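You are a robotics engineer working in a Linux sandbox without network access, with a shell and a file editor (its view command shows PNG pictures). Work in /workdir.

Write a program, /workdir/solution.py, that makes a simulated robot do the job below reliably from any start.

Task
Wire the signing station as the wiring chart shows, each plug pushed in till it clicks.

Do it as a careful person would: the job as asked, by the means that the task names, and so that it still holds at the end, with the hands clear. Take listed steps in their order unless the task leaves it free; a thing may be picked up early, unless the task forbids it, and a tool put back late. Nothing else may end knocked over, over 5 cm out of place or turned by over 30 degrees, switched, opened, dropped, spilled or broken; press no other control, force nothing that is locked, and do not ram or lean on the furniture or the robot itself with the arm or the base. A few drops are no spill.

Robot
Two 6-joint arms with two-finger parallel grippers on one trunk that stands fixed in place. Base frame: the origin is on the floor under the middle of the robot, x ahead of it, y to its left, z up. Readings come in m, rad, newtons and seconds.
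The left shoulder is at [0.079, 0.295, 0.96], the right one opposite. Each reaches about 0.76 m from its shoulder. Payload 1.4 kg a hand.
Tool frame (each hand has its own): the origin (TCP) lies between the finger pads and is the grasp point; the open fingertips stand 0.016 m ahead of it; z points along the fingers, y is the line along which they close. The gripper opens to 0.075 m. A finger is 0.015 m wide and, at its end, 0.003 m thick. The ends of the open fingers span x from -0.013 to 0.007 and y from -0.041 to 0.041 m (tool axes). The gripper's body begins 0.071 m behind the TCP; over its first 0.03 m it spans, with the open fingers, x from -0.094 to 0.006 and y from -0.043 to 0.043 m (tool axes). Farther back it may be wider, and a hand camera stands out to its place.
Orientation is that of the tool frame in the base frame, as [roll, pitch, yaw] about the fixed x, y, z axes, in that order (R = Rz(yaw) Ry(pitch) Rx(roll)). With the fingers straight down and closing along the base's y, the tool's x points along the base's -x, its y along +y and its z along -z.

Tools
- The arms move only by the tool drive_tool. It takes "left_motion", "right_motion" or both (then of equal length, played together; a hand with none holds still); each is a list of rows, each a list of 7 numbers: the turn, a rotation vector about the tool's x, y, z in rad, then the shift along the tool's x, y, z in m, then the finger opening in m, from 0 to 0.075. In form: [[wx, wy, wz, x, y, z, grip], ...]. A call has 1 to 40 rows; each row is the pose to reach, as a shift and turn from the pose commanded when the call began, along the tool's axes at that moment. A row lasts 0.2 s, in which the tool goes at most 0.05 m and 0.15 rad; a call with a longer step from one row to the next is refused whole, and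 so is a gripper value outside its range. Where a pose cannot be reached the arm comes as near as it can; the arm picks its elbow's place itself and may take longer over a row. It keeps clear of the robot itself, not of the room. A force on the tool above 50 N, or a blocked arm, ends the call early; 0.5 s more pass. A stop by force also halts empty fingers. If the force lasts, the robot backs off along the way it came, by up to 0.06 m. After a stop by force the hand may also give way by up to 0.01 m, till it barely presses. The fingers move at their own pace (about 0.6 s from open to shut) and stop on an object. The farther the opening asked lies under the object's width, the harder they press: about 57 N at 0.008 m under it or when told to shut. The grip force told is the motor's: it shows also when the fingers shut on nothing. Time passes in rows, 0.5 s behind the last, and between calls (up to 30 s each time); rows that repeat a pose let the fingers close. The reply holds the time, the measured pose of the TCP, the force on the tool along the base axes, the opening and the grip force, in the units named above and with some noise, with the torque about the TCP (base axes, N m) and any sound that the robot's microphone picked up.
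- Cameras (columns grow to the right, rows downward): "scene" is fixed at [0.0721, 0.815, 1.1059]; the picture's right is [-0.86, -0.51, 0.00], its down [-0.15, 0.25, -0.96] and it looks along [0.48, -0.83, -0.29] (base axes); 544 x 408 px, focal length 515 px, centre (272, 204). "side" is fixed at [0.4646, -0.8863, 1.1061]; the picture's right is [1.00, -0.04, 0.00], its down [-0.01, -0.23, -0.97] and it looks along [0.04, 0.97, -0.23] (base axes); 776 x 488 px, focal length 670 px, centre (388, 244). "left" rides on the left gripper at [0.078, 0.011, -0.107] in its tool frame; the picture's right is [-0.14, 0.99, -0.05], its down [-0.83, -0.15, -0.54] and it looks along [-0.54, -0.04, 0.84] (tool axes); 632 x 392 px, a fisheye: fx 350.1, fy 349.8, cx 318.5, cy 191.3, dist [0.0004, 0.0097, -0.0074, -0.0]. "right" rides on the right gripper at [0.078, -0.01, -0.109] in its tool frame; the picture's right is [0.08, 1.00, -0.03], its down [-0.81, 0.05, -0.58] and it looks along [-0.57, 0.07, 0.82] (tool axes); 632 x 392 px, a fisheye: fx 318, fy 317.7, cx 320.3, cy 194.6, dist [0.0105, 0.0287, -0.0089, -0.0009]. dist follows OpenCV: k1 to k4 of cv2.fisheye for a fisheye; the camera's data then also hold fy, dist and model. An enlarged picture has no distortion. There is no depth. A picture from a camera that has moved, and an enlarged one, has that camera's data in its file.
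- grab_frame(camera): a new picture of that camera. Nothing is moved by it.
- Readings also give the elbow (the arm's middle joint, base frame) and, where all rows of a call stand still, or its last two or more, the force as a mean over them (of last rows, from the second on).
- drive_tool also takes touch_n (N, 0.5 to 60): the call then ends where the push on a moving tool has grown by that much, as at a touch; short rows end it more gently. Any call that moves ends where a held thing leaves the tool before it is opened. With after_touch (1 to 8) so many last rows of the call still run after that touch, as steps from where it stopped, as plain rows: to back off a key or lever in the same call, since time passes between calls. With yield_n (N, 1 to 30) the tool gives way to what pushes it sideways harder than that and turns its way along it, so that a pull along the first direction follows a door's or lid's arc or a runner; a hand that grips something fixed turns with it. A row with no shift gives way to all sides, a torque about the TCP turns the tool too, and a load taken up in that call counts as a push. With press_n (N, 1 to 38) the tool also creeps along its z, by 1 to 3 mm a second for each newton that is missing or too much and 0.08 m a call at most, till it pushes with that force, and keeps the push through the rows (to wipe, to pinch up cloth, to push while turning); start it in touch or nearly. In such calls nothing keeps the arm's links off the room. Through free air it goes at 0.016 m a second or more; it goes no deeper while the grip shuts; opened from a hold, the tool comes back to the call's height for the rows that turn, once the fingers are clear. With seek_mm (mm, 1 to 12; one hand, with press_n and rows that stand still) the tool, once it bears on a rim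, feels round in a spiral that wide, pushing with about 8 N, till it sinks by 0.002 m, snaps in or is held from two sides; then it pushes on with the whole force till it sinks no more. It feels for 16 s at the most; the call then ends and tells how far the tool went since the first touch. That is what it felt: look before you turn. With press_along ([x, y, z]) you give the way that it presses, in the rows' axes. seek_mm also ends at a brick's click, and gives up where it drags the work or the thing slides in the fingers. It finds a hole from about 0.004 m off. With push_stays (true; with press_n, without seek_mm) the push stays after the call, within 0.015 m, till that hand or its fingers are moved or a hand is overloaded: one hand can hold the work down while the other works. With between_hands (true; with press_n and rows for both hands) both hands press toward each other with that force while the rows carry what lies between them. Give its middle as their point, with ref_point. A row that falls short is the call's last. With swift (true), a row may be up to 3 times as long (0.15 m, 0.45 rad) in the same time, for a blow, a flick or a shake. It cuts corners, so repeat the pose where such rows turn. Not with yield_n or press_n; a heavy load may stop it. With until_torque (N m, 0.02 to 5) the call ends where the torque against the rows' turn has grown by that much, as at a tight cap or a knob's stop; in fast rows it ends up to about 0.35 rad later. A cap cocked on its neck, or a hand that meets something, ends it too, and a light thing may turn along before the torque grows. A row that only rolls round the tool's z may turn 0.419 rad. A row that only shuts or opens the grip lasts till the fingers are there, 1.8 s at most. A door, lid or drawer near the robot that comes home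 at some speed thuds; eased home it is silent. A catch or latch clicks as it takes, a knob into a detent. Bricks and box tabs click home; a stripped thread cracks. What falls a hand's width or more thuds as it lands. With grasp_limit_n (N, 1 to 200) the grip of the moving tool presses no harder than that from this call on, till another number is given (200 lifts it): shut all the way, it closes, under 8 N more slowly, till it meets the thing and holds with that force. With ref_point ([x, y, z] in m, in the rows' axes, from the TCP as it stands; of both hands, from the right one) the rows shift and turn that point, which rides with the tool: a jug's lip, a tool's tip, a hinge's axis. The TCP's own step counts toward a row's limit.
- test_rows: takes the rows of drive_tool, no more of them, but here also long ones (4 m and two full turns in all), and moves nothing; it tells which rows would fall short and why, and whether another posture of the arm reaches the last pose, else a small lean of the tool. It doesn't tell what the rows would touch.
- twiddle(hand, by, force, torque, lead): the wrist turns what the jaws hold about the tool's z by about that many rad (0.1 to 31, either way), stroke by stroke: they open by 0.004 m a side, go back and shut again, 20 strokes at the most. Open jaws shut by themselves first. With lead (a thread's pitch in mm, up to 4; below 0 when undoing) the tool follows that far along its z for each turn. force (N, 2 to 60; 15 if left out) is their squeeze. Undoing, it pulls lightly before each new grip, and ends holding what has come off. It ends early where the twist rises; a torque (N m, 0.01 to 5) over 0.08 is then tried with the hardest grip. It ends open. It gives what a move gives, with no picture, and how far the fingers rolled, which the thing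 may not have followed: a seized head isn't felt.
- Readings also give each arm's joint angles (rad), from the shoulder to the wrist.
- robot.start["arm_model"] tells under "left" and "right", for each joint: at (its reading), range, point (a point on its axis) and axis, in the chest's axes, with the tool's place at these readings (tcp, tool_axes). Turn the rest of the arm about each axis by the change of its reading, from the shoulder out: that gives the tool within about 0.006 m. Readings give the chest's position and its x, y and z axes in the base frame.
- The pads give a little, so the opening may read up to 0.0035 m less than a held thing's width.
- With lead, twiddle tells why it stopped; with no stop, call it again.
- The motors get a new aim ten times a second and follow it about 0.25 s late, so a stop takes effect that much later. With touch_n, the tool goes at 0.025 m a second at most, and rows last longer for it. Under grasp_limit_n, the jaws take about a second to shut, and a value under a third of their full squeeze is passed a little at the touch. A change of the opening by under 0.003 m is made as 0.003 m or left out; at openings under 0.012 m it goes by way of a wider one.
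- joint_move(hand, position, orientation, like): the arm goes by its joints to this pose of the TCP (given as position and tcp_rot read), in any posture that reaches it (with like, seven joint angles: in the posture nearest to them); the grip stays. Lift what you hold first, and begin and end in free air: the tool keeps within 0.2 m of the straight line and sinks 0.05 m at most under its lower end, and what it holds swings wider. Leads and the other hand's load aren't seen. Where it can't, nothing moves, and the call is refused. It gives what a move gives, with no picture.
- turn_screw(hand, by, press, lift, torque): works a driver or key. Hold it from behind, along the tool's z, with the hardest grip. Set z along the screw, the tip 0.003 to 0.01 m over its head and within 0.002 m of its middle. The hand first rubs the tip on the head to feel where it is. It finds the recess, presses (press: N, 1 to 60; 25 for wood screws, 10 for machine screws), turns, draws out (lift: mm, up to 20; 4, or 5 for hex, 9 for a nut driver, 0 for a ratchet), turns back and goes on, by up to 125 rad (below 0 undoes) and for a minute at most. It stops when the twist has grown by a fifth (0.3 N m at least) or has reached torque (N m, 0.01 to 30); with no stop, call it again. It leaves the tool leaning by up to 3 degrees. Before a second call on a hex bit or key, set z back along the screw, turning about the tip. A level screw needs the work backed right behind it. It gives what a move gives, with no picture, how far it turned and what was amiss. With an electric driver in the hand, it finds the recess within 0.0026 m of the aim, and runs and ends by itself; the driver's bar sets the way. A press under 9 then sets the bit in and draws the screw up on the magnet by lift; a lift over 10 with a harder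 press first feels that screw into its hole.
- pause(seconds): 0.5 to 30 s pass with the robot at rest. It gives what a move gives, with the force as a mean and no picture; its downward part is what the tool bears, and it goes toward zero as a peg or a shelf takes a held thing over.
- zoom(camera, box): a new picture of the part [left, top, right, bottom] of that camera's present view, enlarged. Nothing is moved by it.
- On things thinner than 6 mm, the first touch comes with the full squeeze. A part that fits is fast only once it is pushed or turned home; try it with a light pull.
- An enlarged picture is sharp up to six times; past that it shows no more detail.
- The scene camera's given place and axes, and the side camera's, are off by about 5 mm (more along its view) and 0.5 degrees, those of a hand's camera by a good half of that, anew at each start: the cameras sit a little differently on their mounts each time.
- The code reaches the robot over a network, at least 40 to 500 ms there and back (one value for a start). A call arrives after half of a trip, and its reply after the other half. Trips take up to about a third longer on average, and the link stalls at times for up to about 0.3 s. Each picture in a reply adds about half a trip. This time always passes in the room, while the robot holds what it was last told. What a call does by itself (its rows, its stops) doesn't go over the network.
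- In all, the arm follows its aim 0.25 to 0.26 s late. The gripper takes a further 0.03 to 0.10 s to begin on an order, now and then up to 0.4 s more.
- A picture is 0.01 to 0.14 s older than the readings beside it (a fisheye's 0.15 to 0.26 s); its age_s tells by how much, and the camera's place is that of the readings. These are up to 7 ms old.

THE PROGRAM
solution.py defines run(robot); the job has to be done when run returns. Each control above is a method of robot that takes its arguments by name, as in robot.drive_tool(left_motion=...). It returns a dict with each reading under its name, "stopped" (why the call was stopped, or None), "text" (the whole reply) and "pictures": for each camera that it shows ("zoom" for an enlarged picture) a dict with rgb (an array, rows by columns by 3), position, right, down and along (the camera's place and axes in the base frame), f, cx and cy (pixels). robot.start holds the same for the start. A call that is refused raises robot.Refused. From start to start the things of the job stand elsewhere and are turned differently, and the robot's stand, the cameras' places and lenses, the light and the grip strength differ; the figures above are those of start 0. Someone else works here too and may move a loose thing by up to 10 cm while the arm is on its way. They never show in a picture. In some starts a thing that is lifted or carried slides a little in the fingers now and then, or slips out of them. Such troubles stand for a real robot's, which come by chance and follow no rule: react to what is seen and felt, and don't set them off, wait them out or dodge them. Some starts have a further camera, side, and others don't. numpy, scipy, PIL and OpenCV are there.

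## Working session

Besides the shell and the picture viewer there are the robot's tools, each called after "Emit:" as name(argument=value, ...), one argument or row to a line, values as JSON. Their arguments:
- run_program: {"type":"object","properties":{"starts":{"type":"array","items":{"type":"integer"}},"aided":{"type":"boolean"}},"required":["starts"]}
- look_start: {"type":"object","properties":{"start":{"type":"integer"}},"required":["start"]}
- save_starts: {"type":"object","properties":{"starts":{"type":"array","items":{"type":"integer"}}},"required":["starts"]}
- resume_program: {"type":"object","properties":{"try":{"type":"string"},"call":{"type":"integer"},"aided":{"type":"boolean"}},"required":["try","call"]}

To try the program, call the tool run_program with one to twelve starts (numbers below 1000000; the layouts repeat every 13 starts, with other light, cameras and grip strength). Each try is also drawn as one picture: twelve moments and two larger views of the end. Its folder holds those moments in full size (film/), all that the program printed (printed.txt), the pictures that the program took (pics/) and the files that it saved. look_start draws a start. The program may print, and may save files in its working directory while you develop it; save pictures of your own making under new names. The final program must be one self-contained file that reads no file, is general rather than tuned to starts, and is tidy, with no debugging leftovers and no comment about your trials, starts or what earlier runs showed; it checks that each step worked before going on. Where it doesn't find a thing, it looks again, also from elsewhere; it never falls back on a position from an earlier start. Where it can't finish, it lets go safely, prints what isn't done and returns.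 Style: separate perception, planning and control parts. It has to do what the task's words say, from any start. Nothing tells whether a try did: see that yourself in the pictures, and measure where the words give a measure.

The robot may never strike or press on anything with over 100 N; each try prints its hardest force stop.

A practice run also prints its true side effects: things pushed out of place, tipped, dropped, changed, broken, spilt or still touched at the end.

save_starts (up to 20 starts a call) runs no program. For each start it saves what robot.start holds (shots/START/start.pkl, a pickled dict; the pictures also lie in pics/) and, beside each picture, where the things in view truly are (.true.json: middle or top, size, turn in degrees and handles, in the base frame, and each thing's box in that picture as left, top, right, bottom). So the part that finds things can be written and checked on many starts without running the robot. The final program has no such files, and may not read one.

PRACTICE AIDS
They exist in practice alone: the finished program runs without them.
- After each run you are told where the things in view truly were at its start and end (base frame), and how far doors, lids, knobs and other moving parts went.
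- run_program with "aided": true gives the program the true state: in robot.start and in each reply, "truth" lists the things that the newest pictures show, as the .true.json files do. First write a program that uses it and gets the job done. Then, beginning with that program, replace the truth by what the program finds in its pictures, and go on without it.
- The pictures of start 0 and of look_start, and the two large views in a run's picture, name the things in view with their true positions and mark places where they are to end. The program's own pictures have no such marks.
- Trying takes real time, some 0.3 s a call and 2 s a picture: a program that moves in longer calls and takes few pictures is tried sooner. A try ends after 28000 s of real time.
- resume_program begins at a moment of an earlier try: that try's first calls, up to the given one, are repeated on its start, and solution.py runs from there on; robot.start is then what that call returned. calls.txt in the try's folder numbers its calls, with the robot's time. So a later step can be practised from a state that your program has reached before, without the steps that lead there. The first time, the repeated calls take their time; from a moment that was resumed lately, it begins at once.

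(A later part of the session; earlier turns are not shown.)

```bash
cd /workdir && cat dev/src/c_percept.py dev/src/d_plugs.py
```

```text
# ======================================================================================
# Perception
# ======================================================================================


TINTS = {"yellow": (0.5, 0.5, -1), "red": (1, -0.5, -0.5), "blue": (-1, 0, 1)}


def camera_frame(data):
    return frame(squared_up(np.c_[data["right"], data["down"], data["along"]]), data["position"])


def tints(rgb):
    """How strongly each pixel leans toward each of the leads' bright colours."""
    red, green, blue = np.moveaxis(rgb, -1, 0)
    return {"yellow": np.minimum(red, green) - blue, "red": red - np.maximum(green, blue), "blue": blue - red}


class Picture:
    """An enlarged (pinhole) picture of a hand camera. Calibration.locate gives it its poses."""

    def __init__(self, data, side, joints, gap, mount):
        self.rgb = np.asarray(data["rgb"], np.float32)
        self.focal, self.centre = data["f"], np.array([data["cx"], data["cy"]]) - 0.5
        self.side, self.joints, self.gap, self.mount = side, joints, gap, mount
        self.camera = self.tool = None
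        self.matched, self.sockets = False, {}
        hand = self.silhouette(finger_parts(gap) + PALM, mount)
        self.free = np.pad(1 - hand[1:-1, 1:-1], 1)
        self.room = cv2.distanceTransform(self.free, cv2.DIST_L2, 3)
        self.table_colour = self.find_table_colour()
        smooth = cv2.GaussianBlur(self.rgb, (0, 0), 1)
        self.balanced = smooth * (np.float32([0.8, 1, 0.8]) / self.table_colour)
        red, green, blue = cv2.split(self.balanced)
        self.grey = self.rgb.mean(2)
        self.table = ramp(green - np.maximum(red, blue), 0, 0.14)
        most, least = self.balanced.max(2) + 0.05, self.balanced.min(2)
        self.colours = {name: ramp(tint / most, 0.2, 0.45) * ramp(tint, 0.1, 0.4)
                        for name, tint in tints(self.balanced).items()}
        self.colours["white"] = ramp(least / most, 0.72, 0.8) * ramp(least - 0.4 * self.table, 0.5, 1.25)

    def find_table_colour(self):
        """The commonest colour in the half of the picture that faces away from the hand."""
        pixels = cv2.resize(self.rgb[:len(self.rgb) // 2], (48, 24), interpolation=cv2.INTER_AREA)
        pixels = pixels.reshape(-1, 3) + 1
        greenness = pixels[:, 1] - pixels[:, ::2].mean(1)
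        greenness[pixels.max(1) > 2 * pixels.min(1)] = 0
        return np.median(pixels[greenness >= 0.6 * np.percentile(greenness, 90).clip(0)], 0)

    def plug_maps(self, colour):
        """A map that is high outside plugs of this colour, and an image that shows their edges."""
        red, green, blue = cv2.split(self.balanced + 0.01)
        if colour == "white":
            shaded = ramp(np.maximum(red, blue) / green, 0.84, 0.95) * ramp(np.log(self.balanced.min(2) + 1e-3), -1.2, -0.3)
            detail = self.rgb
        else:
            shaded = ramp(tints(self.balanced)[colour] / (self.balanced.max(2) + 0.05), 0.1, 0.45)
            detail = self.rgb @ np.float32(TINTS[colour])[:, None]
        return 1 - (self.colours[colour] + shaded) / 2, detail

    def project(self, points, camera=None):
        """Pixels and depths of points, given in the frame in which `camera` is."""
        local = apply(inverse(self.camera if camera is None else camera), points)
        depth = local[..., 2]
        return self.focal * local[..., :2] / np.maximum(depth, 1e-3)[..., None] + self.centre, depth

    def silhouette(self, parts, camera=None):
        mask = np.zeros(self.rgb.shape[:2], np.uint8)
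        for part in parts:
            pixels = np.clip(self.project(part, camera)[0], -2e4, 2e4).round().astype(np.int32)
            cv2.fillConvexPoly(mask, cv2.convexHull(pixels), 1)
        return mask

    def shows(self, points):
        """Tells for each point whether it lies in the picture with no finger before it."""
        local = apply(self.mount @ inverse(self.camera), points)[:, None]
        rays = local + np.arange(0, 0.4, 0.002)[:, None] * unit(self.mount[:3, 3] - local)
        hidden = (in_fingers(rays, self.gap, 0.0007) & (rays[..., 2] > -0.09)).any(1)
        return ~hidden & (np.abs(self.project(points)[0] - self.centre) < self.centre - 4).all(1)

    def normals(self, samples, camera):
        """Pixels, depths and outward directions in the picture of an outline's samples."""
        pixels, depth = self.project(samples[:, 0], camera)
        along, out = (self.project(samples[:, 0] + 1e-4 * samples[:, k], camera)[0] - pixels
                      for k in (1, 2))
        normal = unit(along)[:, ::-1] * (1, -1)
        return pixels, depth, normal * np.sign((normal * out).sum(1, keepdims=True))

    def slopes(self, points, normals, camera):
        """How many pixels each point's image moves along its normal as the point moves."""
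        local = apply(inverse(camera), points)
        inward = -(normals * local[:, :2]).sum(1) / local[:, 2]
        return (np.c_[normals, inward] * self.focal / local[:, 2:]) @ camera[:3, :3].T


def sample(image, pixels):
    """The image's values at pixels of any array shape; zero outside the picture."""
    flat = np.clip(pixels, -9, 9999).astype(np.float32).reshape(-1, 2)
    padded = np.pad(flat, ((0, 1024 - len(flat) % 1024), (0, 0))).reshape(-1, 1024, 2)
    values = cv2.remap(image, padded, None, cv2.INTER_LINEAR)
    return values.reshape(-1, *image.shape[2:])[:len(flat)].reshape(pixels.shape[:-1] + image.shape[2:])


def profiles(image, pixels, normals, steps, width):
    """The image along each normal, as a mean over a strip."""
    across = normals[:, None, None, ::-1] * (1, -1) * np.linspace(-width, width, 5)[:, None]
    lines = pixels[:, None] + steps[:, None] * normals[:, None]
    return sample(image, lines[:, :, None] + across).mean(2)


def peaks(curves, steps, preference):
    """The place and height of each curve's preferred peak; the height is 0 where there is none."""
    best = (curves * preference).argmax(1).clip(1, len(steps) - 2)
    before, top, after = (curves[np.arange(len(curves)), best + k] for k in (-1, 0, 1))
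    fine = (before - after) / np.minimum(before - 2 * top + after, -1e-9) / 2
    return steps[best] + fine.clip(-1, 1) * (steps[1] - steps[0]), top * (np.abs(fine) <= 0.5)


def peak_place(score):
    """The row and column of a map's highest point, to a fraction of a cell."""
    row, column = np.unravel_index(score.argmax(), score.shape)
    return np.array([peaks(line[None], np.arange(len(line)), 1)[0][0]
                     for line in (score[:, column], score[row])])


def correlate(image, pattern, seen):
    """How well the pattern fits the seen parts of the image at each shift, and its share seen."""
    def total(a, b):
        return cv2.matchTemplate(np.float32(seen * a), np.float32(b), cv2.TM_CCORR).astype(float)

    image, ones = image - image.mean(), np.ones_like(pattern)
    count, a, b = total(1, ones) + 0.1, total(image, ones), total(1, pattern)
    spread = (total(image ** 2, ones) - a * a / count) * (total(1, pattern ** 2) - b * b / count)
    return (total(image, pattern) - a * b / count) / np.sqrt(spread.clip(0) + 1), b / pattern.sum()


def find_edges(outside, detail, pixels, normals, reach):
    """Seeks along each normal, `reach` pixels each way, where the map `outside` (0 to 1) rises.

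    Returns the offsets at which the image `detail` changes most there, and which were found.
    """
    farthest = np.ceil(reach.max(initial=0)) + 5
    steps = np.arange(-farthest, farthest + 0.1, 0.5)
    rise = 10 * ndimage.gaussian_filter1d(profiles(outside, pixels, normals, steps, 2), 4, 1, order=1)
    nearness = np.exp(-(steps / reach[:, None]) ** 2) * (np.abs(steps) <= reach[:, None] + 1)
    rough = (rise * nearness).argmax(1)
    change = ndimage.gaussian_filter1d(profiles(detail, pixels, normals, steps, 2), 2, 1, order=1)
    offsets, strength = peaks(np.linalg.norm(change, axis=2), steps,
                              np.exp(-((steps - steps[rough, None]) / 5) ** 4))
    return offsets, (rise[np.arange(len(rough)), rough] > 0.15) & (strength > 0)


def find_rim(picture, camera, outline, reach, free):
    """Finds a socket's light rim within `reach` (m) of its expected outline.

    Returns the samples of the outline that were seen and their pixels, or None.
    """
    cell, middle = 0.00025, outline[:, 0].mean(0)
    half = np.abs(outline[:, 0] - middle).max(0)[1:]
    margin = int(reach / cell) + 2
    extent = np.round((half + 0.0015) / cell).astype(int) + margin
    face = grid(0, *(np.arange(-count, count + 1) * cell for count in extent))[0]
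    pixels, depth = picture.project(face + middle, camera)
    resolution = picture.focal / depth.mean()
    if depth.min() < 0.05 or resolution * unit(middle - camera[:3, 3])[0] < 1100:
        return None
    seen = sample(free, pixels)
    thin = cv2.morphologyEx(np.log(sample(picture.grey, pixels) + 8), cv2.MORPH_TOPHAT, np.ones((9, 9)))
    beyond = (np.abs(face[margin:-margin, margin:-margin, 1:]) - half).max(2)
    score, share = correlate(thin, np.exp(-(beyond / 0.0006) ** 2), seen)
    score *= np.clip(share / 0.45, 0, 1)
    if score.max() < 0.6:
        return None
    moved = outline.copy()
    moved[:, 0, 1:] += (peak_place(score) - margin) * cell
    pixels, _, normals = picture.normals(moved, camera)
    steps = np.arange(-6, 6.1, 0.25)
    light = profiles(picture.grey, pixels, normals, steps, 0.0008 * resolution) ** 2.2
    ridge = -ndimage.gaussian_filter1d(light, 4.5, axis=1, order=2)
    offsets, strength = peaks(ridge, steps, np.exp(-(steps / 4) ** 4))
    found = (sample(free, pixels) > 0.99) & (np.abs(offsets) < 1 + 0.0003 * resolution)
    if found.sum() < 5:
        return None
    found &= strength > 0.3 * np.median(strength[found])
    return outline[found], (pixels + normals * offsets[:, None])[found]


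def station_cues(picture, scale):
    """Pairs of a map of the picture (0 to 1) and the station's points at which it should be high."""
    red, _, blue = cv2.split(picture.balanced)
    shade = picture.balanced.mean(2)
    plain, dark = ((1 - picture.table) * ramp(shade, *limits) for limits in ((1.1, 0.8), (0.75, 0.55)))
    navy = ramp((blue - red) / (blue + 0.1), 0.15, 0.35)
    strokes = cv2.morphologyEx(np.log(cv2.GaussianBlur(picture.grey, (0, 0), 0.6) + 8),
                               cv2.MORPH_TOPHAT, np.ones((7, 7)))
    lettering = ramp(cv2.GaussianBlur(strokes, (0, 0), 0.006 * picture.focal), 0.03, 0.15)
    fronts, tops, ground = [], [], []
    for low, high in device_boxes(scale):
        ys = np.linspace(low[1] + 0.005, high[1] - 0.005, int((high[1] - low[1]) / 0.015))
        fronts.append(cloud(0, ys, (0.005, 0.047)))
        tops.append(cloud((0.012, 0.025), ys, high[2]))
        ground.append(cloud((-0.006, -0.025), ys, 0))
    ground.append(cloud((0, 0.02), (0.39, 0.41, -0.365, -0.385), 0))
    below = np.array([socket_middle(k, scale) * Y for k in range(len(SOCKETS))])[:, None]
    labels = below + cloud(0, np.linspace(-0.017, 0.017, 8), LABEL_HEIGHT) * scale
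    blanks = below + np.r_[cloud(0, (-0.024, 0.024), LABEL_HEIGHT), cloud(0, (-0.012, 0.012), (0.007, 0.027))] * scale
    screen = cloud(0.062, DEVICES[1, 0] + np.linspace(-0.035, 0.035, 5), (0.075, 0.095, 0.115))
    return [(picture.table, np.concatenate(ground)), (plain, np.r_[fronts[0], fronts[4]]),
            (dark * (1 - navy), np.concatenate(fronts[1:3] + tops[1:3])),
            (navy, np.r_[fronts[3], tops[3]]), (ramp(shade, 0.9, 1.2), screen),
            (lettering, np.concatenate(labels)), (plain * (1 - lettering), np.concatenate(blanks))]


def search_station(picture, camera, spread, scale):
    """The step of the camera, within the covariance `spread`, under which the devices fit best."""
    cues = [((2.5 * cue - 1.5) * picture.free, points) for cue, points in station_cues(picture, scale)]
    random, root = np.random.default_rng(0), np.linalg.cholesky(spread + 1e-10 * np.eye(6))

    def rate(draws):
        steps = draws @ root.T
        axes = np.float32(Rotation.from_rotvec(steps[:, 3:]).as_matrix() @ camera[:3, :3])
        score = -(draws ** 2).sum(1)
        for cue, points in cues:
            local = np.float32(points - (camera[:3, 3] + steps[:, None, :3])) @ axes
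            pixels = picture.focal * local[..., :2] / np.maximum(local[..., 2:], 1e-3)
            score += sample(cue, pixels + picture.centre).sum(1)
        return score

    draws = 1.3 * random.normal(size=(6000, 6))
    draws = draws[np.argsort(-rate(draws))[:300]]
    scores = rate(draws)
    for round_ in range(60):
        leaders = np.argsort(-scores)[random.integers(300 - 5 * round_, size=300)]
        first, second = draws[random.integers(300, size=(2, 300))]
        trials = draws[leaders] + random.uniform(0.05, 0.7, (300, 1)) * (first - second)
        rated = rate(trials)
        draws[rated > scores] = trials[rated > scores]
        scores = np.maximum(scores, rated)
    return root @ draws[scores.argmax()]


class Calibration:
    """A Kalman filter over the station's place and scale and the errors of both arms.

    Each arm has joint offsets, joint errors that grow with the angle, and an offset and lean of
    its camera. The play in the joints is estimated anew for every picture.
    """

    STATION = np.array([0.53, 0.0, 0.741, 0.0, 1.0])
    STATION_SPREAD = [0.045, 0.12, 0.01, 0.17, 0.04]
    ARM_SPREAD = [0.03, 0.03, 0.04, 0.06, 0.06, 0.05] + [0.015] * 6 + [0.001] * 3 + [0.006] * 3
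    PLAY = np.array([0.003, 0.002, 0.003, 0.003, 0.003, 0.003])
    TYPICAL_JOINTS = np.array([0.2, 0.5, 1.9, 0.4, 1.7, 0.2])

    def __init__(self, arms):
        self.arms = arms
        count = len(self.ARM_SPREAD)
        self.slots = {side: np.r_[:5, 5 + k * count:5 + (k + 1) * count] for k, side in enumerate(arms)}
        self.state = np.r_[self.STATION, np.zeros(2 * count)]
        precision = np.diag(np.array(self.STATION_SPREAD + 2 * self.ARM_SPREAD) ** -2.0)
        for side, arm in arms.items():
            tip = arm.forward(self.TYPICAL_JOINTS)[1][:3] / 0.007
            offsets = self.slots[side][5:11]
            precision[np.ix_(offsets, offsets)] += tip.T @ tip
        self.spread = np.linalg.inv(precision)

    @property
    def scale(self):
        return self.state[4]

    @property
    def station(self):
        """The station frame in the base frame."""
        return frame(rotation(self.state[3] * Z), self.state[:3])

    def forward(self, side, joints, values=None):
        """The tool's true pose in the station frame at these readings, and its Jacobian."""
        values = np.r_[self.state[self.slots[side]], np.zeros(6)] if values is None else values
        station, offsets, gains, lean, play = np.split(values, [5, 11, 17, 23])
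        pose, jacobian = self.arms[side].forward(
            joints + offsets + gains * (joints - self.TYPICAL_JOINTS) + play)
        base = inverse(frame(rotation(station[3] * Z), station[:3]))
        return base @ pose @ nudged(np.eye(4), lean), np.kron(np.eye(2), base[:3, :3]) @ jacobian

    def camera(self, picture, values):
        """The camera's pose, and how it and the scale change with the values."""
        def place(v):
            return self.forward(picture.side, picture.joints, v)[0] @ picture.mount
        pose = place(values)
        steps = 1e-6 * np.eye(len(values))
        change = np.transpose([difference(place(values + step), pose) for step in steps])
        return pose, np.vstack([change, steps[4]]) / 1e-6

    def locate(self, picture, covered=(), taken=()):
        """Sets the picture's true poses, and learns from it if it shows enough of the station.

        `covered` are convex parts in the tool frame that hide the view, `taken` plugged sockets.
        """
        slots = np.r_[self.slots[picture.side], len(self.state) + np.arange(6)]
        state = np.r_[self.state, np.zeros(6)]
        spread = np.pad(self.spread, (0, 6))
        spread[-6:, -6:] = np.diag(self.PLAY ** 2)
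        own = spread[np.ix_(slots, slots)]
        camera, change = self.camera(picture, state[slots])
        picture.camera, picture.tool = camera, camera @ inverse(picture.mount)
        free = np.float32(picture.room > 0.006 * picture.focal) * (1 - picture.silhouette(covered, picture.mount))
        doubt = (change @ own @ change.T)[:6, :6]
        shift = np.zeros(len(slots))
        if np.trace(doubt[3:, 3:]) > 0.02 ** 2:
            step = search_station(picture, camera, doubt, self.scale)
            for _ in range(3):
                reached, change = self.camera(picture, state[slots] + shift)
                wanted = difference(nudged(camera, step), reached) + change[:6] @ shift
                shift = own @ change[:6].T @ np.linalg.solve(change[:6] @ own @ change[:6].T, wanted)
        sockets = {}
        for stage, reach in enumerate((0.008, 0.005, 0.003, 0.002, 0.0015)):
            camera, change = self.camera(picture, state[slots] + shift)
            scale = self.scale + shift[4]
            if stage in (1, 3):
                sockets = {k: find_rim(picture, camera, rim_outline(k, scale), reach, free)
                           for k in range(len(SOCKETS)) if k not in taken}
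                sockets = {k: rim for k, rim in sockets.items() if rim}
            slopes, misses, errors, sought = self.measure(picture, camera, scale, reach, sockets, free)
            slopes = slopes @ change
            misses = misses + slopes @ shift
            for _ in range(4):
                left = misses - slopes @ shift
                weights = errors ** -2.0 / (1 + (left / (reach / 3)) ** 2) ** 2
                precision = slopes.T @ (weights[:, None] * slopes)
                shift = np.linalg.solve(precision + np.linalg.inv(own), slopes.T @ (weights * misses))
        fitting = np.sum(np.abs(left) < 0.001)
        picture.stats = fitting, len(left), sought, shift @ np.linalg.solve(own, shift), shift[-6:]  #DBG
        if fitting < max(10, 0.4 * sought) and not (sockets and fitting >= 0.4 * sought):
            return
        gain = spread[:, slots] @ np.linalg.inv(own)
        self.state = (state + gain @ shift)[:-6]
        spread -= gain @ (own - np.linalg.inv(precision + np.linalg.inv(own))) @ gain.T
        self.spread = (spread + spread.T)[:-6, :-6] / 2
        picture.tool = self.forward(picture.side, picture.joints, state[slots] + shift)[0]
        picture.camera = picture.tool @ picture.mount
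        picture.matched, picture.sockets = True, sockets

    @staticmethod
    def measure(picture, camera, scale, reach, sockets, free):
        """How far (m) the seen edges and sockets lie from the expected ones.

        Returns their slopes by camera pose and scale, the misses, their errors, and how many were
        sought.
        """
        samples = station_outline(camera[:3, 3], scale)
        pixels, depth, normals = picture.normals(samples, camera)
        shown = (depth > 0.05) & (sample(free, pixels) * sample(picture.room, pixels) > 0.02 * picture.focal)
        samples, pixels, depth, normals = samples[shown], pixels[shown], depth[shown], normals[shown]
        offsets, found = find_edges(picture.table, picture.rgb, pixels, normals,
                                    np.maximum(reach * picture.focal / depth, 2))
        edges = samples[found], (pixels + normals * offsets[:, None])[found]
        samples, seen = map(np.concatenate, zip(edges, *sockets.values()))
        points, (pixels, _, normals) = samples[:, 0], picture.normals(samples, camera)
        slopes = picture.slopes(points, normals, camera)
        resolution, slopes = np.linalg.norm(slopes, axis=1), unit(slopes)
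        device = (np.abs(points[:, 1:2] - DEVICES[:, 0]) - DEVICES[:, 1] / 2).argmin(1)
        growth = (slopes * (points - np.outer(DEVICES[device, 0], Y))).sum(1) / scale
        errors = np.where(np.arange(len(points)) < found.sum(), np.hypot(0.002, 2 / resolution),
                          np.hypot(0.0001, 0.4 / resolution))
        return (np.c_[-slopes, np.cross(slopes, points - camera[:3, 3]), growth],
                ((seen - pixels) * normals).sum(1) / resolution, errors, shown.sum())


def find_mount(picture):
    """The camera's pose on the tool that puts both open fingertips where they are seen, or None."""
    dull = 1 - np.max(list(picture.colours.values()), 0)
    fingers = dull * (1 - picture.table) * ramp(picture.balanced.mean(2), 0.85, 0.55)
    tips = cloud(0.004, np.array([-1, 1]) * (picture.gap / 2 + 0.0015), 0.014)
    mount = picture.mount
    for _ in range(3):
        pixels, depth = picture.project(tips, mount)
        model = cv2.GaussianBlur(np.float32(picture.silhouette(finger_parts(picture.gap), mount)), (0, 0), 2)
        radius, slopes, misses = int(0.006 * picture.focal / depth.mean()), [], []
        for tip, pixel in zip(tips, pixels):
            window = grid(*[np.arange(-2 * radius, 2 * radius + 1)] * 2) + pixel
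            score, _ = correlate(sample(fingers, window), sample(model, window[radius:-radius, radius:-radius]),
                                 sample(np.ones_like(model), window))
            if score.max() < 0.85:
                return None
            slope = picture.slopes(np.array([tip, tip]), np.eye(2), mount)
            slopes.append(np.c_[-slope, np.cross(slope, tip - mount[:3, 3])])
            misses.append(peak_place(score) - radius)
        slopes, spread = np.concatenate(slopes), np.repeat([0.003, 0.006], 3)
        misses = np.concatenate(misses) + slopes @ difference(mount, picture.mount)
        mount = nudged(picture.mount, np.linalg.solve(slopes.T @ slopes + np.diag(spread ** -2), slopes.T @ misses))
    return mount


def find_lead_ends(marked):
    """The upper ends (across, up) of the largest U among the marked cells, or no ends."""
    labels, _ = ndimage.label(marked)
    for label in np.argsort(-np.bincount(labels.ravel())[1:])[:5] + 1:
        cells = np.argwhere(labels == label)
        low, size = cells.min(0), np.ptp(cells, axis=0)
        thirds = [cells[(3 * (cells[:, 0] - low[0]) // (size[0] + 1)) == k] for k in range(3)]
        if size.min() > 15 and thirds[1][:, 1].max() < low[1] + size[1] / 2:
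            return [side[side[:, 1] > side[:, 1].max() - 8].mean(0) for side in thirds[::2]]
    return []


def read_wiring(picture):
    """The colour of the lead that the chart gives each socket, or None.

    The chart draws the sockets to scale; the two that no bright lead ends in take the white one.
    """
    board = apply(CHART, grid(0, np.arange(-0.3, 0.3, 0.002), np.arange(-0.14, 0.16, 0.002))[0])
    sheet = sample(cv2.GaussianBlur(picture.rgb, (0, 0), 0.8), picture.project(board)[0])
    sheet /= np.median(sheet[100:200, 30:90], (0, 1)) + 1
    inked = tints(sheet)
    strongest = np.max(list(inked.values()), 0)
    drawn = cv2.morphologyEx(strongest, cv2.MORPH_TOPHAT, np.ones((15, 15))) > 0.15
    ends = [(end, colour) for colour, tint in inked.items() for end in find_lead_ends(drawn & (tint == strongest))]
    if len(ends) != 6:
        return None
    places, colours = zip(*sorted(ends, key=lambda end: -end[0][0]))
    readings = []
    for sockets in itertools.combinations(range(len(SOCKETS)), 6):
        along = np.array([socket_middle(k, 1)[1] for k in sockets])
        slope, offset = np.polyfit(along, places, 1)
        wiring = [dict(zip(sockets, colours)).get(k, "white") for k in range(len(SOCKETS))]
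        readings.append((np.abs(np.outer(along, slope) + offset - places).max() / slope[0], wiring))
    miss, wiring = min(readings)
    dbg("CHART", round(miss, 4), round(sorted(readings)[1][0], 4), wiring)  #DBG
    fitting = all(KINDS[colour] == kind for colour, (_, _, kind) in zip(wiring, SOCKETS))
    return wiring if fitting and miss < 0.012 else None


def fit_plug(picture, guess, spread, reaches=(0.004, 0.0025, 0.0015, 0.001)):
    """Fits a plug to its outline. `spread` tells how far off the guess may be, in its own axes.

    Returns the plug and the share of its visible outline that fits.
    """
    axes = np.kron(np.eye(2), guess.pose[:3, :3])
    prior = axes @ np.diag(np.asarray(spread) ** -2.0) @ axes.T
    maps, plug, step = picture.plug_maps(guess.colour), guess, np.zeros(6)
    for reach in reaches:
        samples = plug.outline(picture.camera[:3, 3])
        pixels, depth, normals = picture.normals(samples, picture.camera)
        shown = picture.shows(samples[:, 0])
        if shown.sum() < 12 or depth.min() < 0.04:
            return guess, 0
        offsets, found = find_edges(*maps, pixels, normals, np.maximum(reach * picture.focal / depth, 1.5))
        found &= shown
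        slopes = picture.slopes(samples[found, 0], normals[found], picture.camera)
        resolution, slopes = np.linalg.norm(slopes, axis=1), unit(slopes)
        slopes = np.c_[slopes, np.cross(samples[found, 0] - plug.middle, slopes)]
        misses, errors = offsets[found] / resolution + slopes @ step, np.hypot(0.0002, 0.6 / resolution)
        for _ in range(5):
            left = misses - slopes @ step
            weights = errors ** -2 / (1 + (left / np.maximum(errors, reach - 0.001)) ** 2) ** 2
            step = np.linalg.solve(slopes.T @ (weights[:, None] * slopes) + prior, slopes.T @ (weights * misses))
        plug = guess.at(nudged(guess.pose, step))
    return plug, np.sum(np.abs(left) < 1.5 * errors) / shown.sum()


def track_plug(picture, guess, spread):
    """The plug near its guessed pose, or None; it may have slid or turned a little."""
    plug, fitting = fit_plug(picture, guess, spread, (0.0015, 0.0012, 0.001))
    for step in np.r_[np.zeros((1, 6)), np.eye(6), -np.eye(6)] * (0.005, 0.004, 0.004, 0.2, 0.25, 0.2):
        enough, wider, better = (0.7, 2, 0.15) if step.any() else (0.85, 1, 0.05)
        if fitting > enough:
            break
        other = fit_plug(picture, guess.at(guess.pose @ nudged(np.eye(4), step)), wider * np.asarray(spread))
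        plug, fitting = other if other[1] > fitting + better else (plug, fitting)
    picture.fitting = fitting  #DBG
    return plug if fitting > 0.45 else None


def table_in_view(picture, scale, raised):
    """Marks the pixels in which neither the hand, a device nor a raised plug hides the table."""
    hiding = [cloud(*zip(low, high + 0.08 * Z)) for low, high in device_boxes(scale)]
    hiding += [part for plug in raised for part in plug.parts()]
    hiding = [part for part in hiding if picture.project(part)[1].max() > 0.02]
    return np.float32(picture.free * (1 - picture.silhouette(hiding)))


def find_plugs(picture, colour, scale, raised=()):
    """The plugs of one colour that lie on the table, the clearest first."""
    shape, cell = Plug(colour, scale), 0.002
    length, width, height = shape.half
    seen = table_in_view(picture, scale, raised)
    tint = ramp(picture.colours[colour], 0.2, 0.8)
    places = grid(np.arange(-0.4, 0, cell), np.arange(-0.55, 0.55, cell), 1.5 * height)[:, :, 0]
    thick = cv2.blur(sample(tint * seen, picture.project(places)[0]), (5, 5)) > 0.85
    places = places[thick] - 0.5 * height * Z
    places = places[::1 + len(places) // 1500]
    along = np.linspace(-length + 0.002, length - 0.002, 6)
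    inside = np.r_[cloud(along, (0.002 - width, width - 0.002), height),
                   cloud(-length - np.linspace(0.002, 0.016, 8), 0, 0.001)]
    around = np.r_[cloud(along[1:-1], (-width - 0.006, width + 0.006), 0),
                   cloud(-length - 0.008, (-0.009, 0.009), 0),
                   cloud(length + np.array([0.006, 0.011, 0.016]), (-0.001, 0.001), height)]
    yaws = np.linspace(-np.pi, np.pi, 40, endpoint=False)
    signed, scores = (2 * tint - 1) * seen, np.zeros((len(places), len(yaws)))
    for k, yaw in enumerate(yaws):
        for sign, points in ((1, inside), (-1, around)):
            pixels = picture.project(places[:, None] + points @ rotation(yaw * Z).T)[0]
            scores[:, k] += sign * sample(signed, pixels).mean(1) / 2
    fits, plugs = [], []
    while scores.size and scores.max() > 0.6 and len(fits) < 12:
        place, k = np.unravel_index(scores.argmax(), scores.shape)
        plug, fitting = fit_plug(picture, shape.at(frame(rotation(yaws[k] * Z), places[place])),
                                 (0.004, 0.004, 0.001, 0.04, 0.04, 0.15))
        fits.append((fitting * scores.max() * (fitting > 0.5), plug))
        scores[np.ix_(np.linalg.norm(places - places[place], axis=1) < 0.012, np.cos(yaws - yaws[k]) > 0)] = 0
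    for rating, plug in sorted(fits, key=lambda fit: -fit[0]):
        if rating and all((np.abs(apply(inverse(other.pose), plug.middle)) > (0.035, 0.012, 1)).any() for other in plugs):
            plugs.append(plug)
    return plugs


def find_cords(picture, scale, plugged, loose):
    """For each colour, points on top of the cord; from a plugged end it sinks down to the table."""
    around = np.ones((1 + int(0.015 * picture.focal),) * 2)
    seen = cv2.erode(table_in_view(picture, scale, [*plugged, *loose]), around)
    cords = {}
    for colour, tint in picture.colours.items():
        places = cloud(np.arange(-0.4, 0, 0.002), np.arange(-0.55, 0.55, 0.002), 0)
        raised, lying = ([np.linalg.norm((places - end.middle)[:, :2], axis=1) for end in ends if end.colour == colour]
                         for ends in (plugged, loose))
        rise = ramp(np.array(raised), 0.16, 0.05).sum(0) * ramp(np.array(lying), 0.04, 0.1).prod(0)
        places[:, 2] = np.clip(rise * SOCKET_HEIGHT, CORD_RADIUS, SOCKET_HEIGHT)
        cords[colour] = places[sample(tint * seen, picture.project(places)[0]) > 0.5] + CORD_RADIUS * Z
    return cords
```

```bash
cd /workdir && cat dev/src/e_plan.py dev/src/f_control.py
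```

```text
# ======================================================================================
# Planning
# ======================================================================================

SHORT_LEAD = 0.18


def hand_pose(position, yaw, lean):
    """A tool pose whose fingers point down and, by `lean`, toward the heading `yaw`."""
    return frame(rotation(yaw * Z) @ rotation(-lean * Y) @ np.diag([-1.0, 1, -1]), position)


def wiggle(step, size, pattern):
    """Steps that rock a plug about all its axes, as one works a tight plug in, and end at `step`."""
    share = np.linspace(0, 1, 25)[:, None]
    phases = 2 * np.pi * share * (1.5, 1.1, 2.4) + pattern * np.array([2.4, 1.1, 3.1])
    turns = size * np.radians([3.5, 2.5, 4.5]) * np.sin(phases) * np.minimum(2 * np.sin(np.pi * share), 1)
    return step + np.c_[0 * turns, turns]


@dataclass
class Grasp:
    """A tool pose in a plug's frame, the opening to come with and the width to close on."""

    plug: Plug
    hold: np.ndarray
    opening: float
    width: float
    play: float
    cost: float

    def tool(self, plug):
        return plug.level().pose @ self.hold


@dataclass
class Scene:
    """What stands in the way: the devices, the plugs in them, the loose plugs and the cords."""

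    scale: float
    plugged: list
    loose: dict  # by the socket that each is meant for
    cords: dict  # by colour

    def first_to_plug(self, socket, wiring, left_out):
        """This socket, or one whose plug has to go first so that it does not end up under a lead."""
        ends = [k for k in self.loose if wiring[k] == wiring[socket]]
        swept = cloud((-0.14, 0), socket_middle(socket, self.scale)[1] + np.array([-0.037, 0.037]))
        if np.ptp(lead_ends(socket, wiring)) < SHORT_LEAD:
            # A short lead moves as a whole, so its nearer plug goes first, and it ends up hanging free.
            swept = np.concatenate([cloud((-0.14, 0), lead_ends(socket, wiring) + np.array([0.037, -0.037]))]
                                   + [self.loose[k].middle[None, :2] - (0.06, 0) for k in ends])
            socket = max((k for k in ends if k == socket or k not in left_out),
                         key=lambda k: self.loose[k].middle[0])
        for k, plug in self.loose.items():
            place = plug.middle[:2]
            if k not in ends + left_out and ((swept.min(0) < place) & (place < swept.max(0))).all():
                return self.first_to_plug(k, wiring, left_out + ends)
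        return socket

    def is_clear(self, tool, opening, margin):
        """Tells whether the hand keeps off the devices, the plugs in them and the table."""
        boxes = device_boxes(self.scale)
        boxes += [(low + 0.055 * X, high + 0.075 * Z) for low, high in boxes]
        boxes += [(filled(plug.parts()).min(0) * (X + Y), filled(plug.parts()).max(0)) for plug in self.plugged]
        points = apply(tool, filled(finger_parts(opening) + PALM + [CAMERA_BODY]))
        return (apply(tool, CAMERA_BODY)[:, 2].min() > 0.015 + margin and not any(
            ((points > low - margin) & (points < high + margin)).all(1).any() for low, high in boxes))

    def is_way_clear(self, plug, start, goal):
        """Tells whether the shut hand can go straight between two poses, also past the hanging cords."""
        around = self.around(plug, own_cord=False)
        hanging = around[around[:, 2] > 0.017]
        tools = (nudged(start, share * difference(goal, start)) for share in np.linspace(1, 0.2, 9))
        return all(self.is_clear(tool, 0.02, 0.002) and not in_fingers(apply(inverse(tool), hanging), 0.01, 0.005).any()
                   for tool in tools)

    def around(self, plug, own_cord):
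        """Points of the other plugs and cords, and if asked for of this plug's own cord."""
        cords = [points for colour, points in self.cords.items() if own_cord or colour != plug.colour]
        others = [other for other in (*self.plugged, *self.loose.values()) if other is not plug]
        return np.concatenate(cords + [filled(part for other in others for part in other.parts())])

    def grasps(self, plug, choices, own_cord=True):
        """The choices that leave the hand room, the best first.

        Each is a pose of the fingertips in the plug's frame, the width between them and a cost.
        """
        found, around = [], apply(inverse(plug.level().pose), self.around(plug, own_cord))
        for (tips, width, cost), most in itertools.product(choices, (0.008, 0.004)):
            hold = tips @ frame(origin=-FINGERTIP)
            x, y, z = apply(inverse(hold), around[around[:, 2] > tips[2, 3]]).T
            back, front, thick = finger_section(z)
            near = (back - 0.003 < x) & (x < front + 0.003)
            left, right = (np.min((side * y - thick - width / 2)[near & (side * y > 0)] / 2, initial=most)
                           for side in (1, -1))
            play, (left, right) = min(left, right), np.maximum([left, right], 0.0015)
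            grasp = Grasp(plug, hold @ frame(origin=(left - right) / 2 * Y), width + left + right, width,
                          play, cost + 1500 * max(0.004 - play, 0) - 100 * most)
            if self.is_clear(grasp.tool(plug), grasp.opening, 0.003):
                found.append(grasp)
        return sorted(found, key=lambda grasp: grasp.cost)

    def plugging_grasps(self, plug):
        """Grasps from behind, with which the plug can be pushed into a socket."""
        choices = []
        for choice in itertools.product(*map(enumerate, ((-0.003, -0.006, 0), (0.45, 0.36), (0.0028, 0.006)))):
            ranks, (along, lean, height) = zip(*choice)
            choices.append((hand_pose((along, 0, height - plug.half[2]), 0, lean), 2 * plug.half[1],
                            np.dot(ranks, (0.3, 1, 2.5))))
        return [grasp for grasp in self.grasps(plug, choices) if grasp.play > 0.0015]

    def shifting_grasps(self, plug):
        """Grasps on the plug or its cord, by which it can be laid at a better place."""
        choices = [(hand_pose((-0.003, 0, 0.002 - plug.half[2]), back, lean), 2 * plug.half[1], abs(lean) + back - 1)
                   for lean, back in itertools.product((0.1, 0.35, -0.25), (0, np.pi))]
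        return sorted(self.grasps(plug, choices) + self.cord_grasps(plug), key=lambda grasp: grasp.cost)

    def cord_grasps(self, plug):
        """Grasps along the cord behind the plug."""
        cord = apply(inverse(plug.level().pose), self.cords[plug.colour])
        spot, choices = frame(origin=(-0.025, 0, -plug.middle[2])), []
        for rank in range(8):
            x, y, _ = apply(inverse(spot), cord).T
            across = y[(np.abs(x + 0.01) < 0.004) & (np.abs(y) < 0.008)]
            aside = np.median(across) if len(across) else 0
            spot = spot @ frame(rotation(-np.arctan(aside / 0.01) * Z), (-0.01, aside, 0))
            for turn, lean, back in itertools.product((0, 0.5, -0.5), (0.3, 0.55), (0, np.pi)):
                choices.append((spot @ hand_pose((0, 0, 0), turn + back, lean), 0.008 + 0.02 * abs(turn),
                                0.7 * rank + 2 * abs(turn) + lean + back))
            if not len(across):
                break
        return self.grasps(plug, choices, own_cord=False)

    def shifts(self, plug, socket):
        """Pairs of a grasp and the tool pose that lays the plug down at a better place, the best first."""
        for grasp, place in itertools.product(self.shifting_grasps(plug), self.free_places(plug, socket)):
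            if self.is_way_clear(plug, shifted(grasp.tool(plug), 0.012 * Z), shifted(place @ grasp.hold, 0.006 * Z)):
                yield grasp, place @ grasp.hold

    def free_places(self, plug, socket):
        """Poses on the table with room around them, toward the plug's socket: one for each heading."""
        around, places = self.around(plug, own_cord=False), []
        toward = np.clip(socket_middle(socket, self.scale)[1] - plug.middle[1], -0.05, 0.05)
        ideal = np.array([-0.085, plug.middle[1] + toward, plug.middle[2]])

        def cost(pose):
            beyond = np.abs(apply(inverse(pose), around)[:, :2] + (0.012, 0)) - (0.04, plug.half[1])
            return np.linalg.norm(pose[:3, 3] - ideal) - 6 * np.min(beyond.max(1), initial=0.025)

        for yaw in np.array([0, 0.5, 1]) * np.sign(heading(plug.pose)):
            shifts = cloud(np.arange(-0.06, 0.021, 0.01), np.arange(-0.07, 0.071, 0.01), 0)
            places.append(min((frame(rotation(yaw * Z), ideal + shift) for shift in shifts), key=cost))
        return sorted(places, key=lambda pose: cost(pose) + 0.05 * abs(heading(pose)))


def lead_ends(socket, wiring):
    """Where along the row (y) the lead that belongs in this socket is to end."""
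    return [socket_middle(k, 1)[1] for k, colour in enumerate(wiring) if colour == wiring[socket]]


def pair_up(plugs, sockets):
    """Gives the loose plugs of a lead its open sockets, so that the cord does not cross itself."""
    plugs = plugs[:len(sockets)]
    if len(plugs) == 2:
        leftward = Y + sum(plug.pose[:3, 1] for plug in plugs)
        return dict(zip(sockets, sorted(plugs, key=lambda plug: -plug.middle @ leftward)))
    return {min(sockets, key=lambda k: np.linalg.norm(socket_middle(k, 1) - plug.middle)): plug for plug in plugs}


# ======================================================================================
# Control
# ======================================================================================


class Setback(Exception):
    """A step did not work out."""


class Hand:
    """One arm with its gripper and camera. Poses are true ones, in the station frame."""

    SETTLING_ROWS = 3
    STIFFNESS = np.array([80, 80, 80, 10, 10, 10])
    # The full force is cut down where an aim would lead a joint (rad) or the tool (m) by more.
    FULL_FORCE, MOST_BEND, MOST_LEAD = 20, 0.44, 0.175
    LAGS = np.outer([-1, 1], [0.004, 0.016, 0.012, 0.011, 0.011, 0.01])
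    LEAST_RUN = np.array([0.008, 0.015, 0.015, 0.02, 0.02, 0.02])

    def __init__(self, robot, side, calibration):
        self.robot, self.side, self.calibration = robot, side, calibration
        self.sign = 1 if side == "left" else -1
        self.arm = calibration.arms[side]
        self.lens = robot.start["pictures"][side]
        self.told_mount = inverse(self.arm.tool) @ camera_frame(self.lens)
        self.mount = self.told_mount
        self.command, self.aim = self.arm.tool, self.arm.rest
        self.grip = FULLY_OPEN
        # How far each joint stays behind its aim after turning backward (row 0) or forward (row 1).
        self.lags = self.LAGS.copy()
        self.sounds = ""
        self.read(robot.start)

    def read(self, reply):
        told = frame(Rotation.from_euler("xyz", reply[f"{self.side}_tcp_rot"]).as_matrix(),
                     reply[f"{self.side}_position"])
        joints = np.array(reply[f"{self.side}_joint angles"])[Kinematics.JOINTS]
        reached, jacobian = self.arm.forward(joints)
        weights = np.repeat([10, 1], 3)
        self.joints = joints + np.linalg.lstsq(np.r_[weights[:, None] * jacobian, np.eye(6)],
                                               np.r_[weights * difference(told, reached), np.zeros(6)])[0]
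        self.gap = reply[f"{self.side}_finger_gap"]
        self.force = np.array(reply[f"{self.side}_wrist_force"]) @ self.calibration.station[:3, :3]  #DBG

    def call(self, control, **arguments):
        try:
            reply = getattr(self.robot, control)(**arguments)
        except self.robot.Refused as refusal:
            raise Setback(str(refusal)) from refusal
        self.sounds += str(reply.get("heard") or "")
        return reply

    def forward(self, joints):
        return self.calibration.forward(self.side, joints)

    @property
    def pose(self):
        return self.forward(self.joints)[0]

    def solve(self, pose, seed=None):
        return self.arm.solve(pose, self.joints if seed is None else seed, self.forward)

    def row(self, aim):
        local = difference(inverse(self.command) @ self.arm.forward(aim)[0], np.eye(4))
        return [*local[3:].tolist(), *local[:3].tolist(), float(self.grip)]

    def can_reach(self, poses):
        """Tells whether the joints allow the poses and the arm keeps clear of the robot in them."""
        path = [self.solve(pose, Calibration.TYPICAL_JOINTS) for pose in poses]
        for joints, pose in zip(path, poses):
            if (np.abs(difference(self.forward(joints)[0], pose)).max() > 1e-3
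                    or np.abs(joints - self.arm.limits).min() < 0.12):
                return False
        reply = self.call("test_rows", **{f"{self.side}_motion": list(map(self.row, path))})
        dbg("test", reply["text"][:200])  #DBG
        return "fall short" not in reply["text"]

    def play(self, aims):
        """Sends joint aims as rows, one for each unless the step is too long, and lets the arm settle."""
        path, last = [], self.aim
        for aim in list(aims) + [aims[-1]] * self.SETTLING_ROWS:
            step = difference(self.arm.forward(aim)[0], self.arm.forward(last)[0])
            count = 1 + int(max(np.linalg.norm(step[:3]) / 0.045, np.linalg.norm(step[3:]) / 0.135))
            path += list(np.linspace(last, aim, count + 1)[1:])
            last = aim
        for first in range(0, len(path), 40):
            part = path[first:first + 40]
            reply = self.call("drive_tool", **{f"{self.side}_motion": list(map(self.row, part))})
            self.read(reply)
            cut_short = reply["stopped"] or "out of reach" in reply["text"]
            self.aim = self.joints if cut_short else part[-1]
            self.command = self.arm.forward(self.aim)[0]
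            if cut_short:
                raise Setback(reply["stopped"] or "the arm does not reach")

    def move(self, *goals, speed=0.15):
        """Goes through poses in straight lines, leading each joint by its lag, and learns the lags."""
        start, joints, aims = self.pose, self.joints, []
        lead, travel = np.clip(self.aim - joints, *2 * self.LAGS), np.zeros(6)
        for goal in goals:
            step = difference(goal, start)
            count = 1 + int(max(np.linalg.norm(step[:3]), np.linalg.norm(step[3:]) / 5) / (0.2 * speed))
            for share in np.linspace(0, 1, count + 1)[1:]:
                turn = self.solve(nudged(start, share * step), joints) - joints
                joints, travel = joints + turn, np.where(turn * travel < 0, 0, travel) + turn
                lead = np.where(np.abs(travel) > 0.001, np.choose(travel > 0, self.lags), lead)
                aims.append(joints + lead)
            start = goal
        self.play(aims)
        lags = np.clip(self.aim - self.joints, *2 * self.LAGS)
        self.lags = np.where([travel < -0.02, travel > 0.02], (self.lags + lags) / 2, self.lags)

    def close_in(self, goal, way, look, tries):
        """Comes to a pose along `way`, again and again, till it is hit well enough.

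        Every joint takes the same run-up each time, so that its friction and play repeat and can
        be made up for. `look` gives the true pose, the goal as seen now and whether it is hit.
        """
        run = self.solve(goal) - self.solve(shifted(goal, -0.014 * unit(way)))
        run = np.copysign(np.maximum(np.abs(run), self.LEAST_RUN), run)
        lead = np.choose(run > 0, self.lags)
        slack = np.choose(run < 0, self.lags) - lead
        for attempt in range(tries):
            joints = self.solve(goal)
            start = joints + lead - run
            self.play([start + slack] * 3 + list(np.linspace(start, joints + lead, 5)))
            tool, goal, hit = look(attempt)
            if hit:
                return True
            lead = lead + (joints - self.solve(tool)).clip(-0.03, 0.03) * (0.5 if attempt else 0.8)
        return False

    def presser(self, point=FINGERTIP):
        """A function that pushes ahead with `force` at the tool's `point` while it goes through `steps`.

        A step is a shift from here and a turn about the point. Every joint's aim leads by its
        share of the force, so the soft wrist stays straight.
        """
        start, joints, lead = self.pose @ frame(origin=point), self.joints, self.aim - self.joints

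        def aim(step, force):
            goal = self.solve(nudged(start, step) @ frame(origin=-point), joints)
            pose, jacobian = self.forward(goal)
            bend = jacobian.T @ np.r_[X, np.cross(pose[:3, :3] @ point, X)] / self.STIFFNESS
            most = min(self.MOST_BEND / np.abs(bend).max(), self.MOST_LEAD / np.linalg.norm(jacobian[:3] @ bend))
            return goal + lead + bend * force * min(1, most / self.FULL_FORCE)

        def press(force, *steps):
            aims = [aim(step, force) for step in steps]
            rise = np.linspace(self.aim, aims[0], 3 + int(np.abs(aims[0] - self.aim).max() / 0.08))
            self.play(list(rise[1:-1]) + aims)

        return press

        self.grip = min(opening, FULLY_OPEN)
        self.play([self.aim])

    def picture(self, width, toward=FINGERTIP):
        """An enlarged picture, `width` wide at unit distance, around a point in the tool frame."""
        lens, (height, across) = self.lens, self.lens["rgb"].shape[:2]
        local = apply(inverse(self.mount), toward)
        corners = local[:2] / max(local[2], 1e-3) + np.outer([-1, 1], [width / 2, 0.05])
        if lens.get("model") == "fisheye":
            corners = unit(corners) * np.arctan(np.linalg.norm(corners, axis=1, keepdims=True))
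        corners = np.sort(corners * lens["f"] + (lens["cx"], lens["cy"]), axis=0)
        low = np.clip(corners[0], 0, (across - 40, height - 40))
        high = np.clip(corners[1], low + 40, (across, height))
        reply = self.call("zoom", camera=self.side, box=np.r_[low, high].astype(int).tolist())
        data = reply["pictures"]["zoom"]
        self.joints = self.arm.solve(camera_frame(data) @ inverse(self.told_mount), self.joints)
        return Picture(data, self.side, self.joints, self.gap, self.mount)
```

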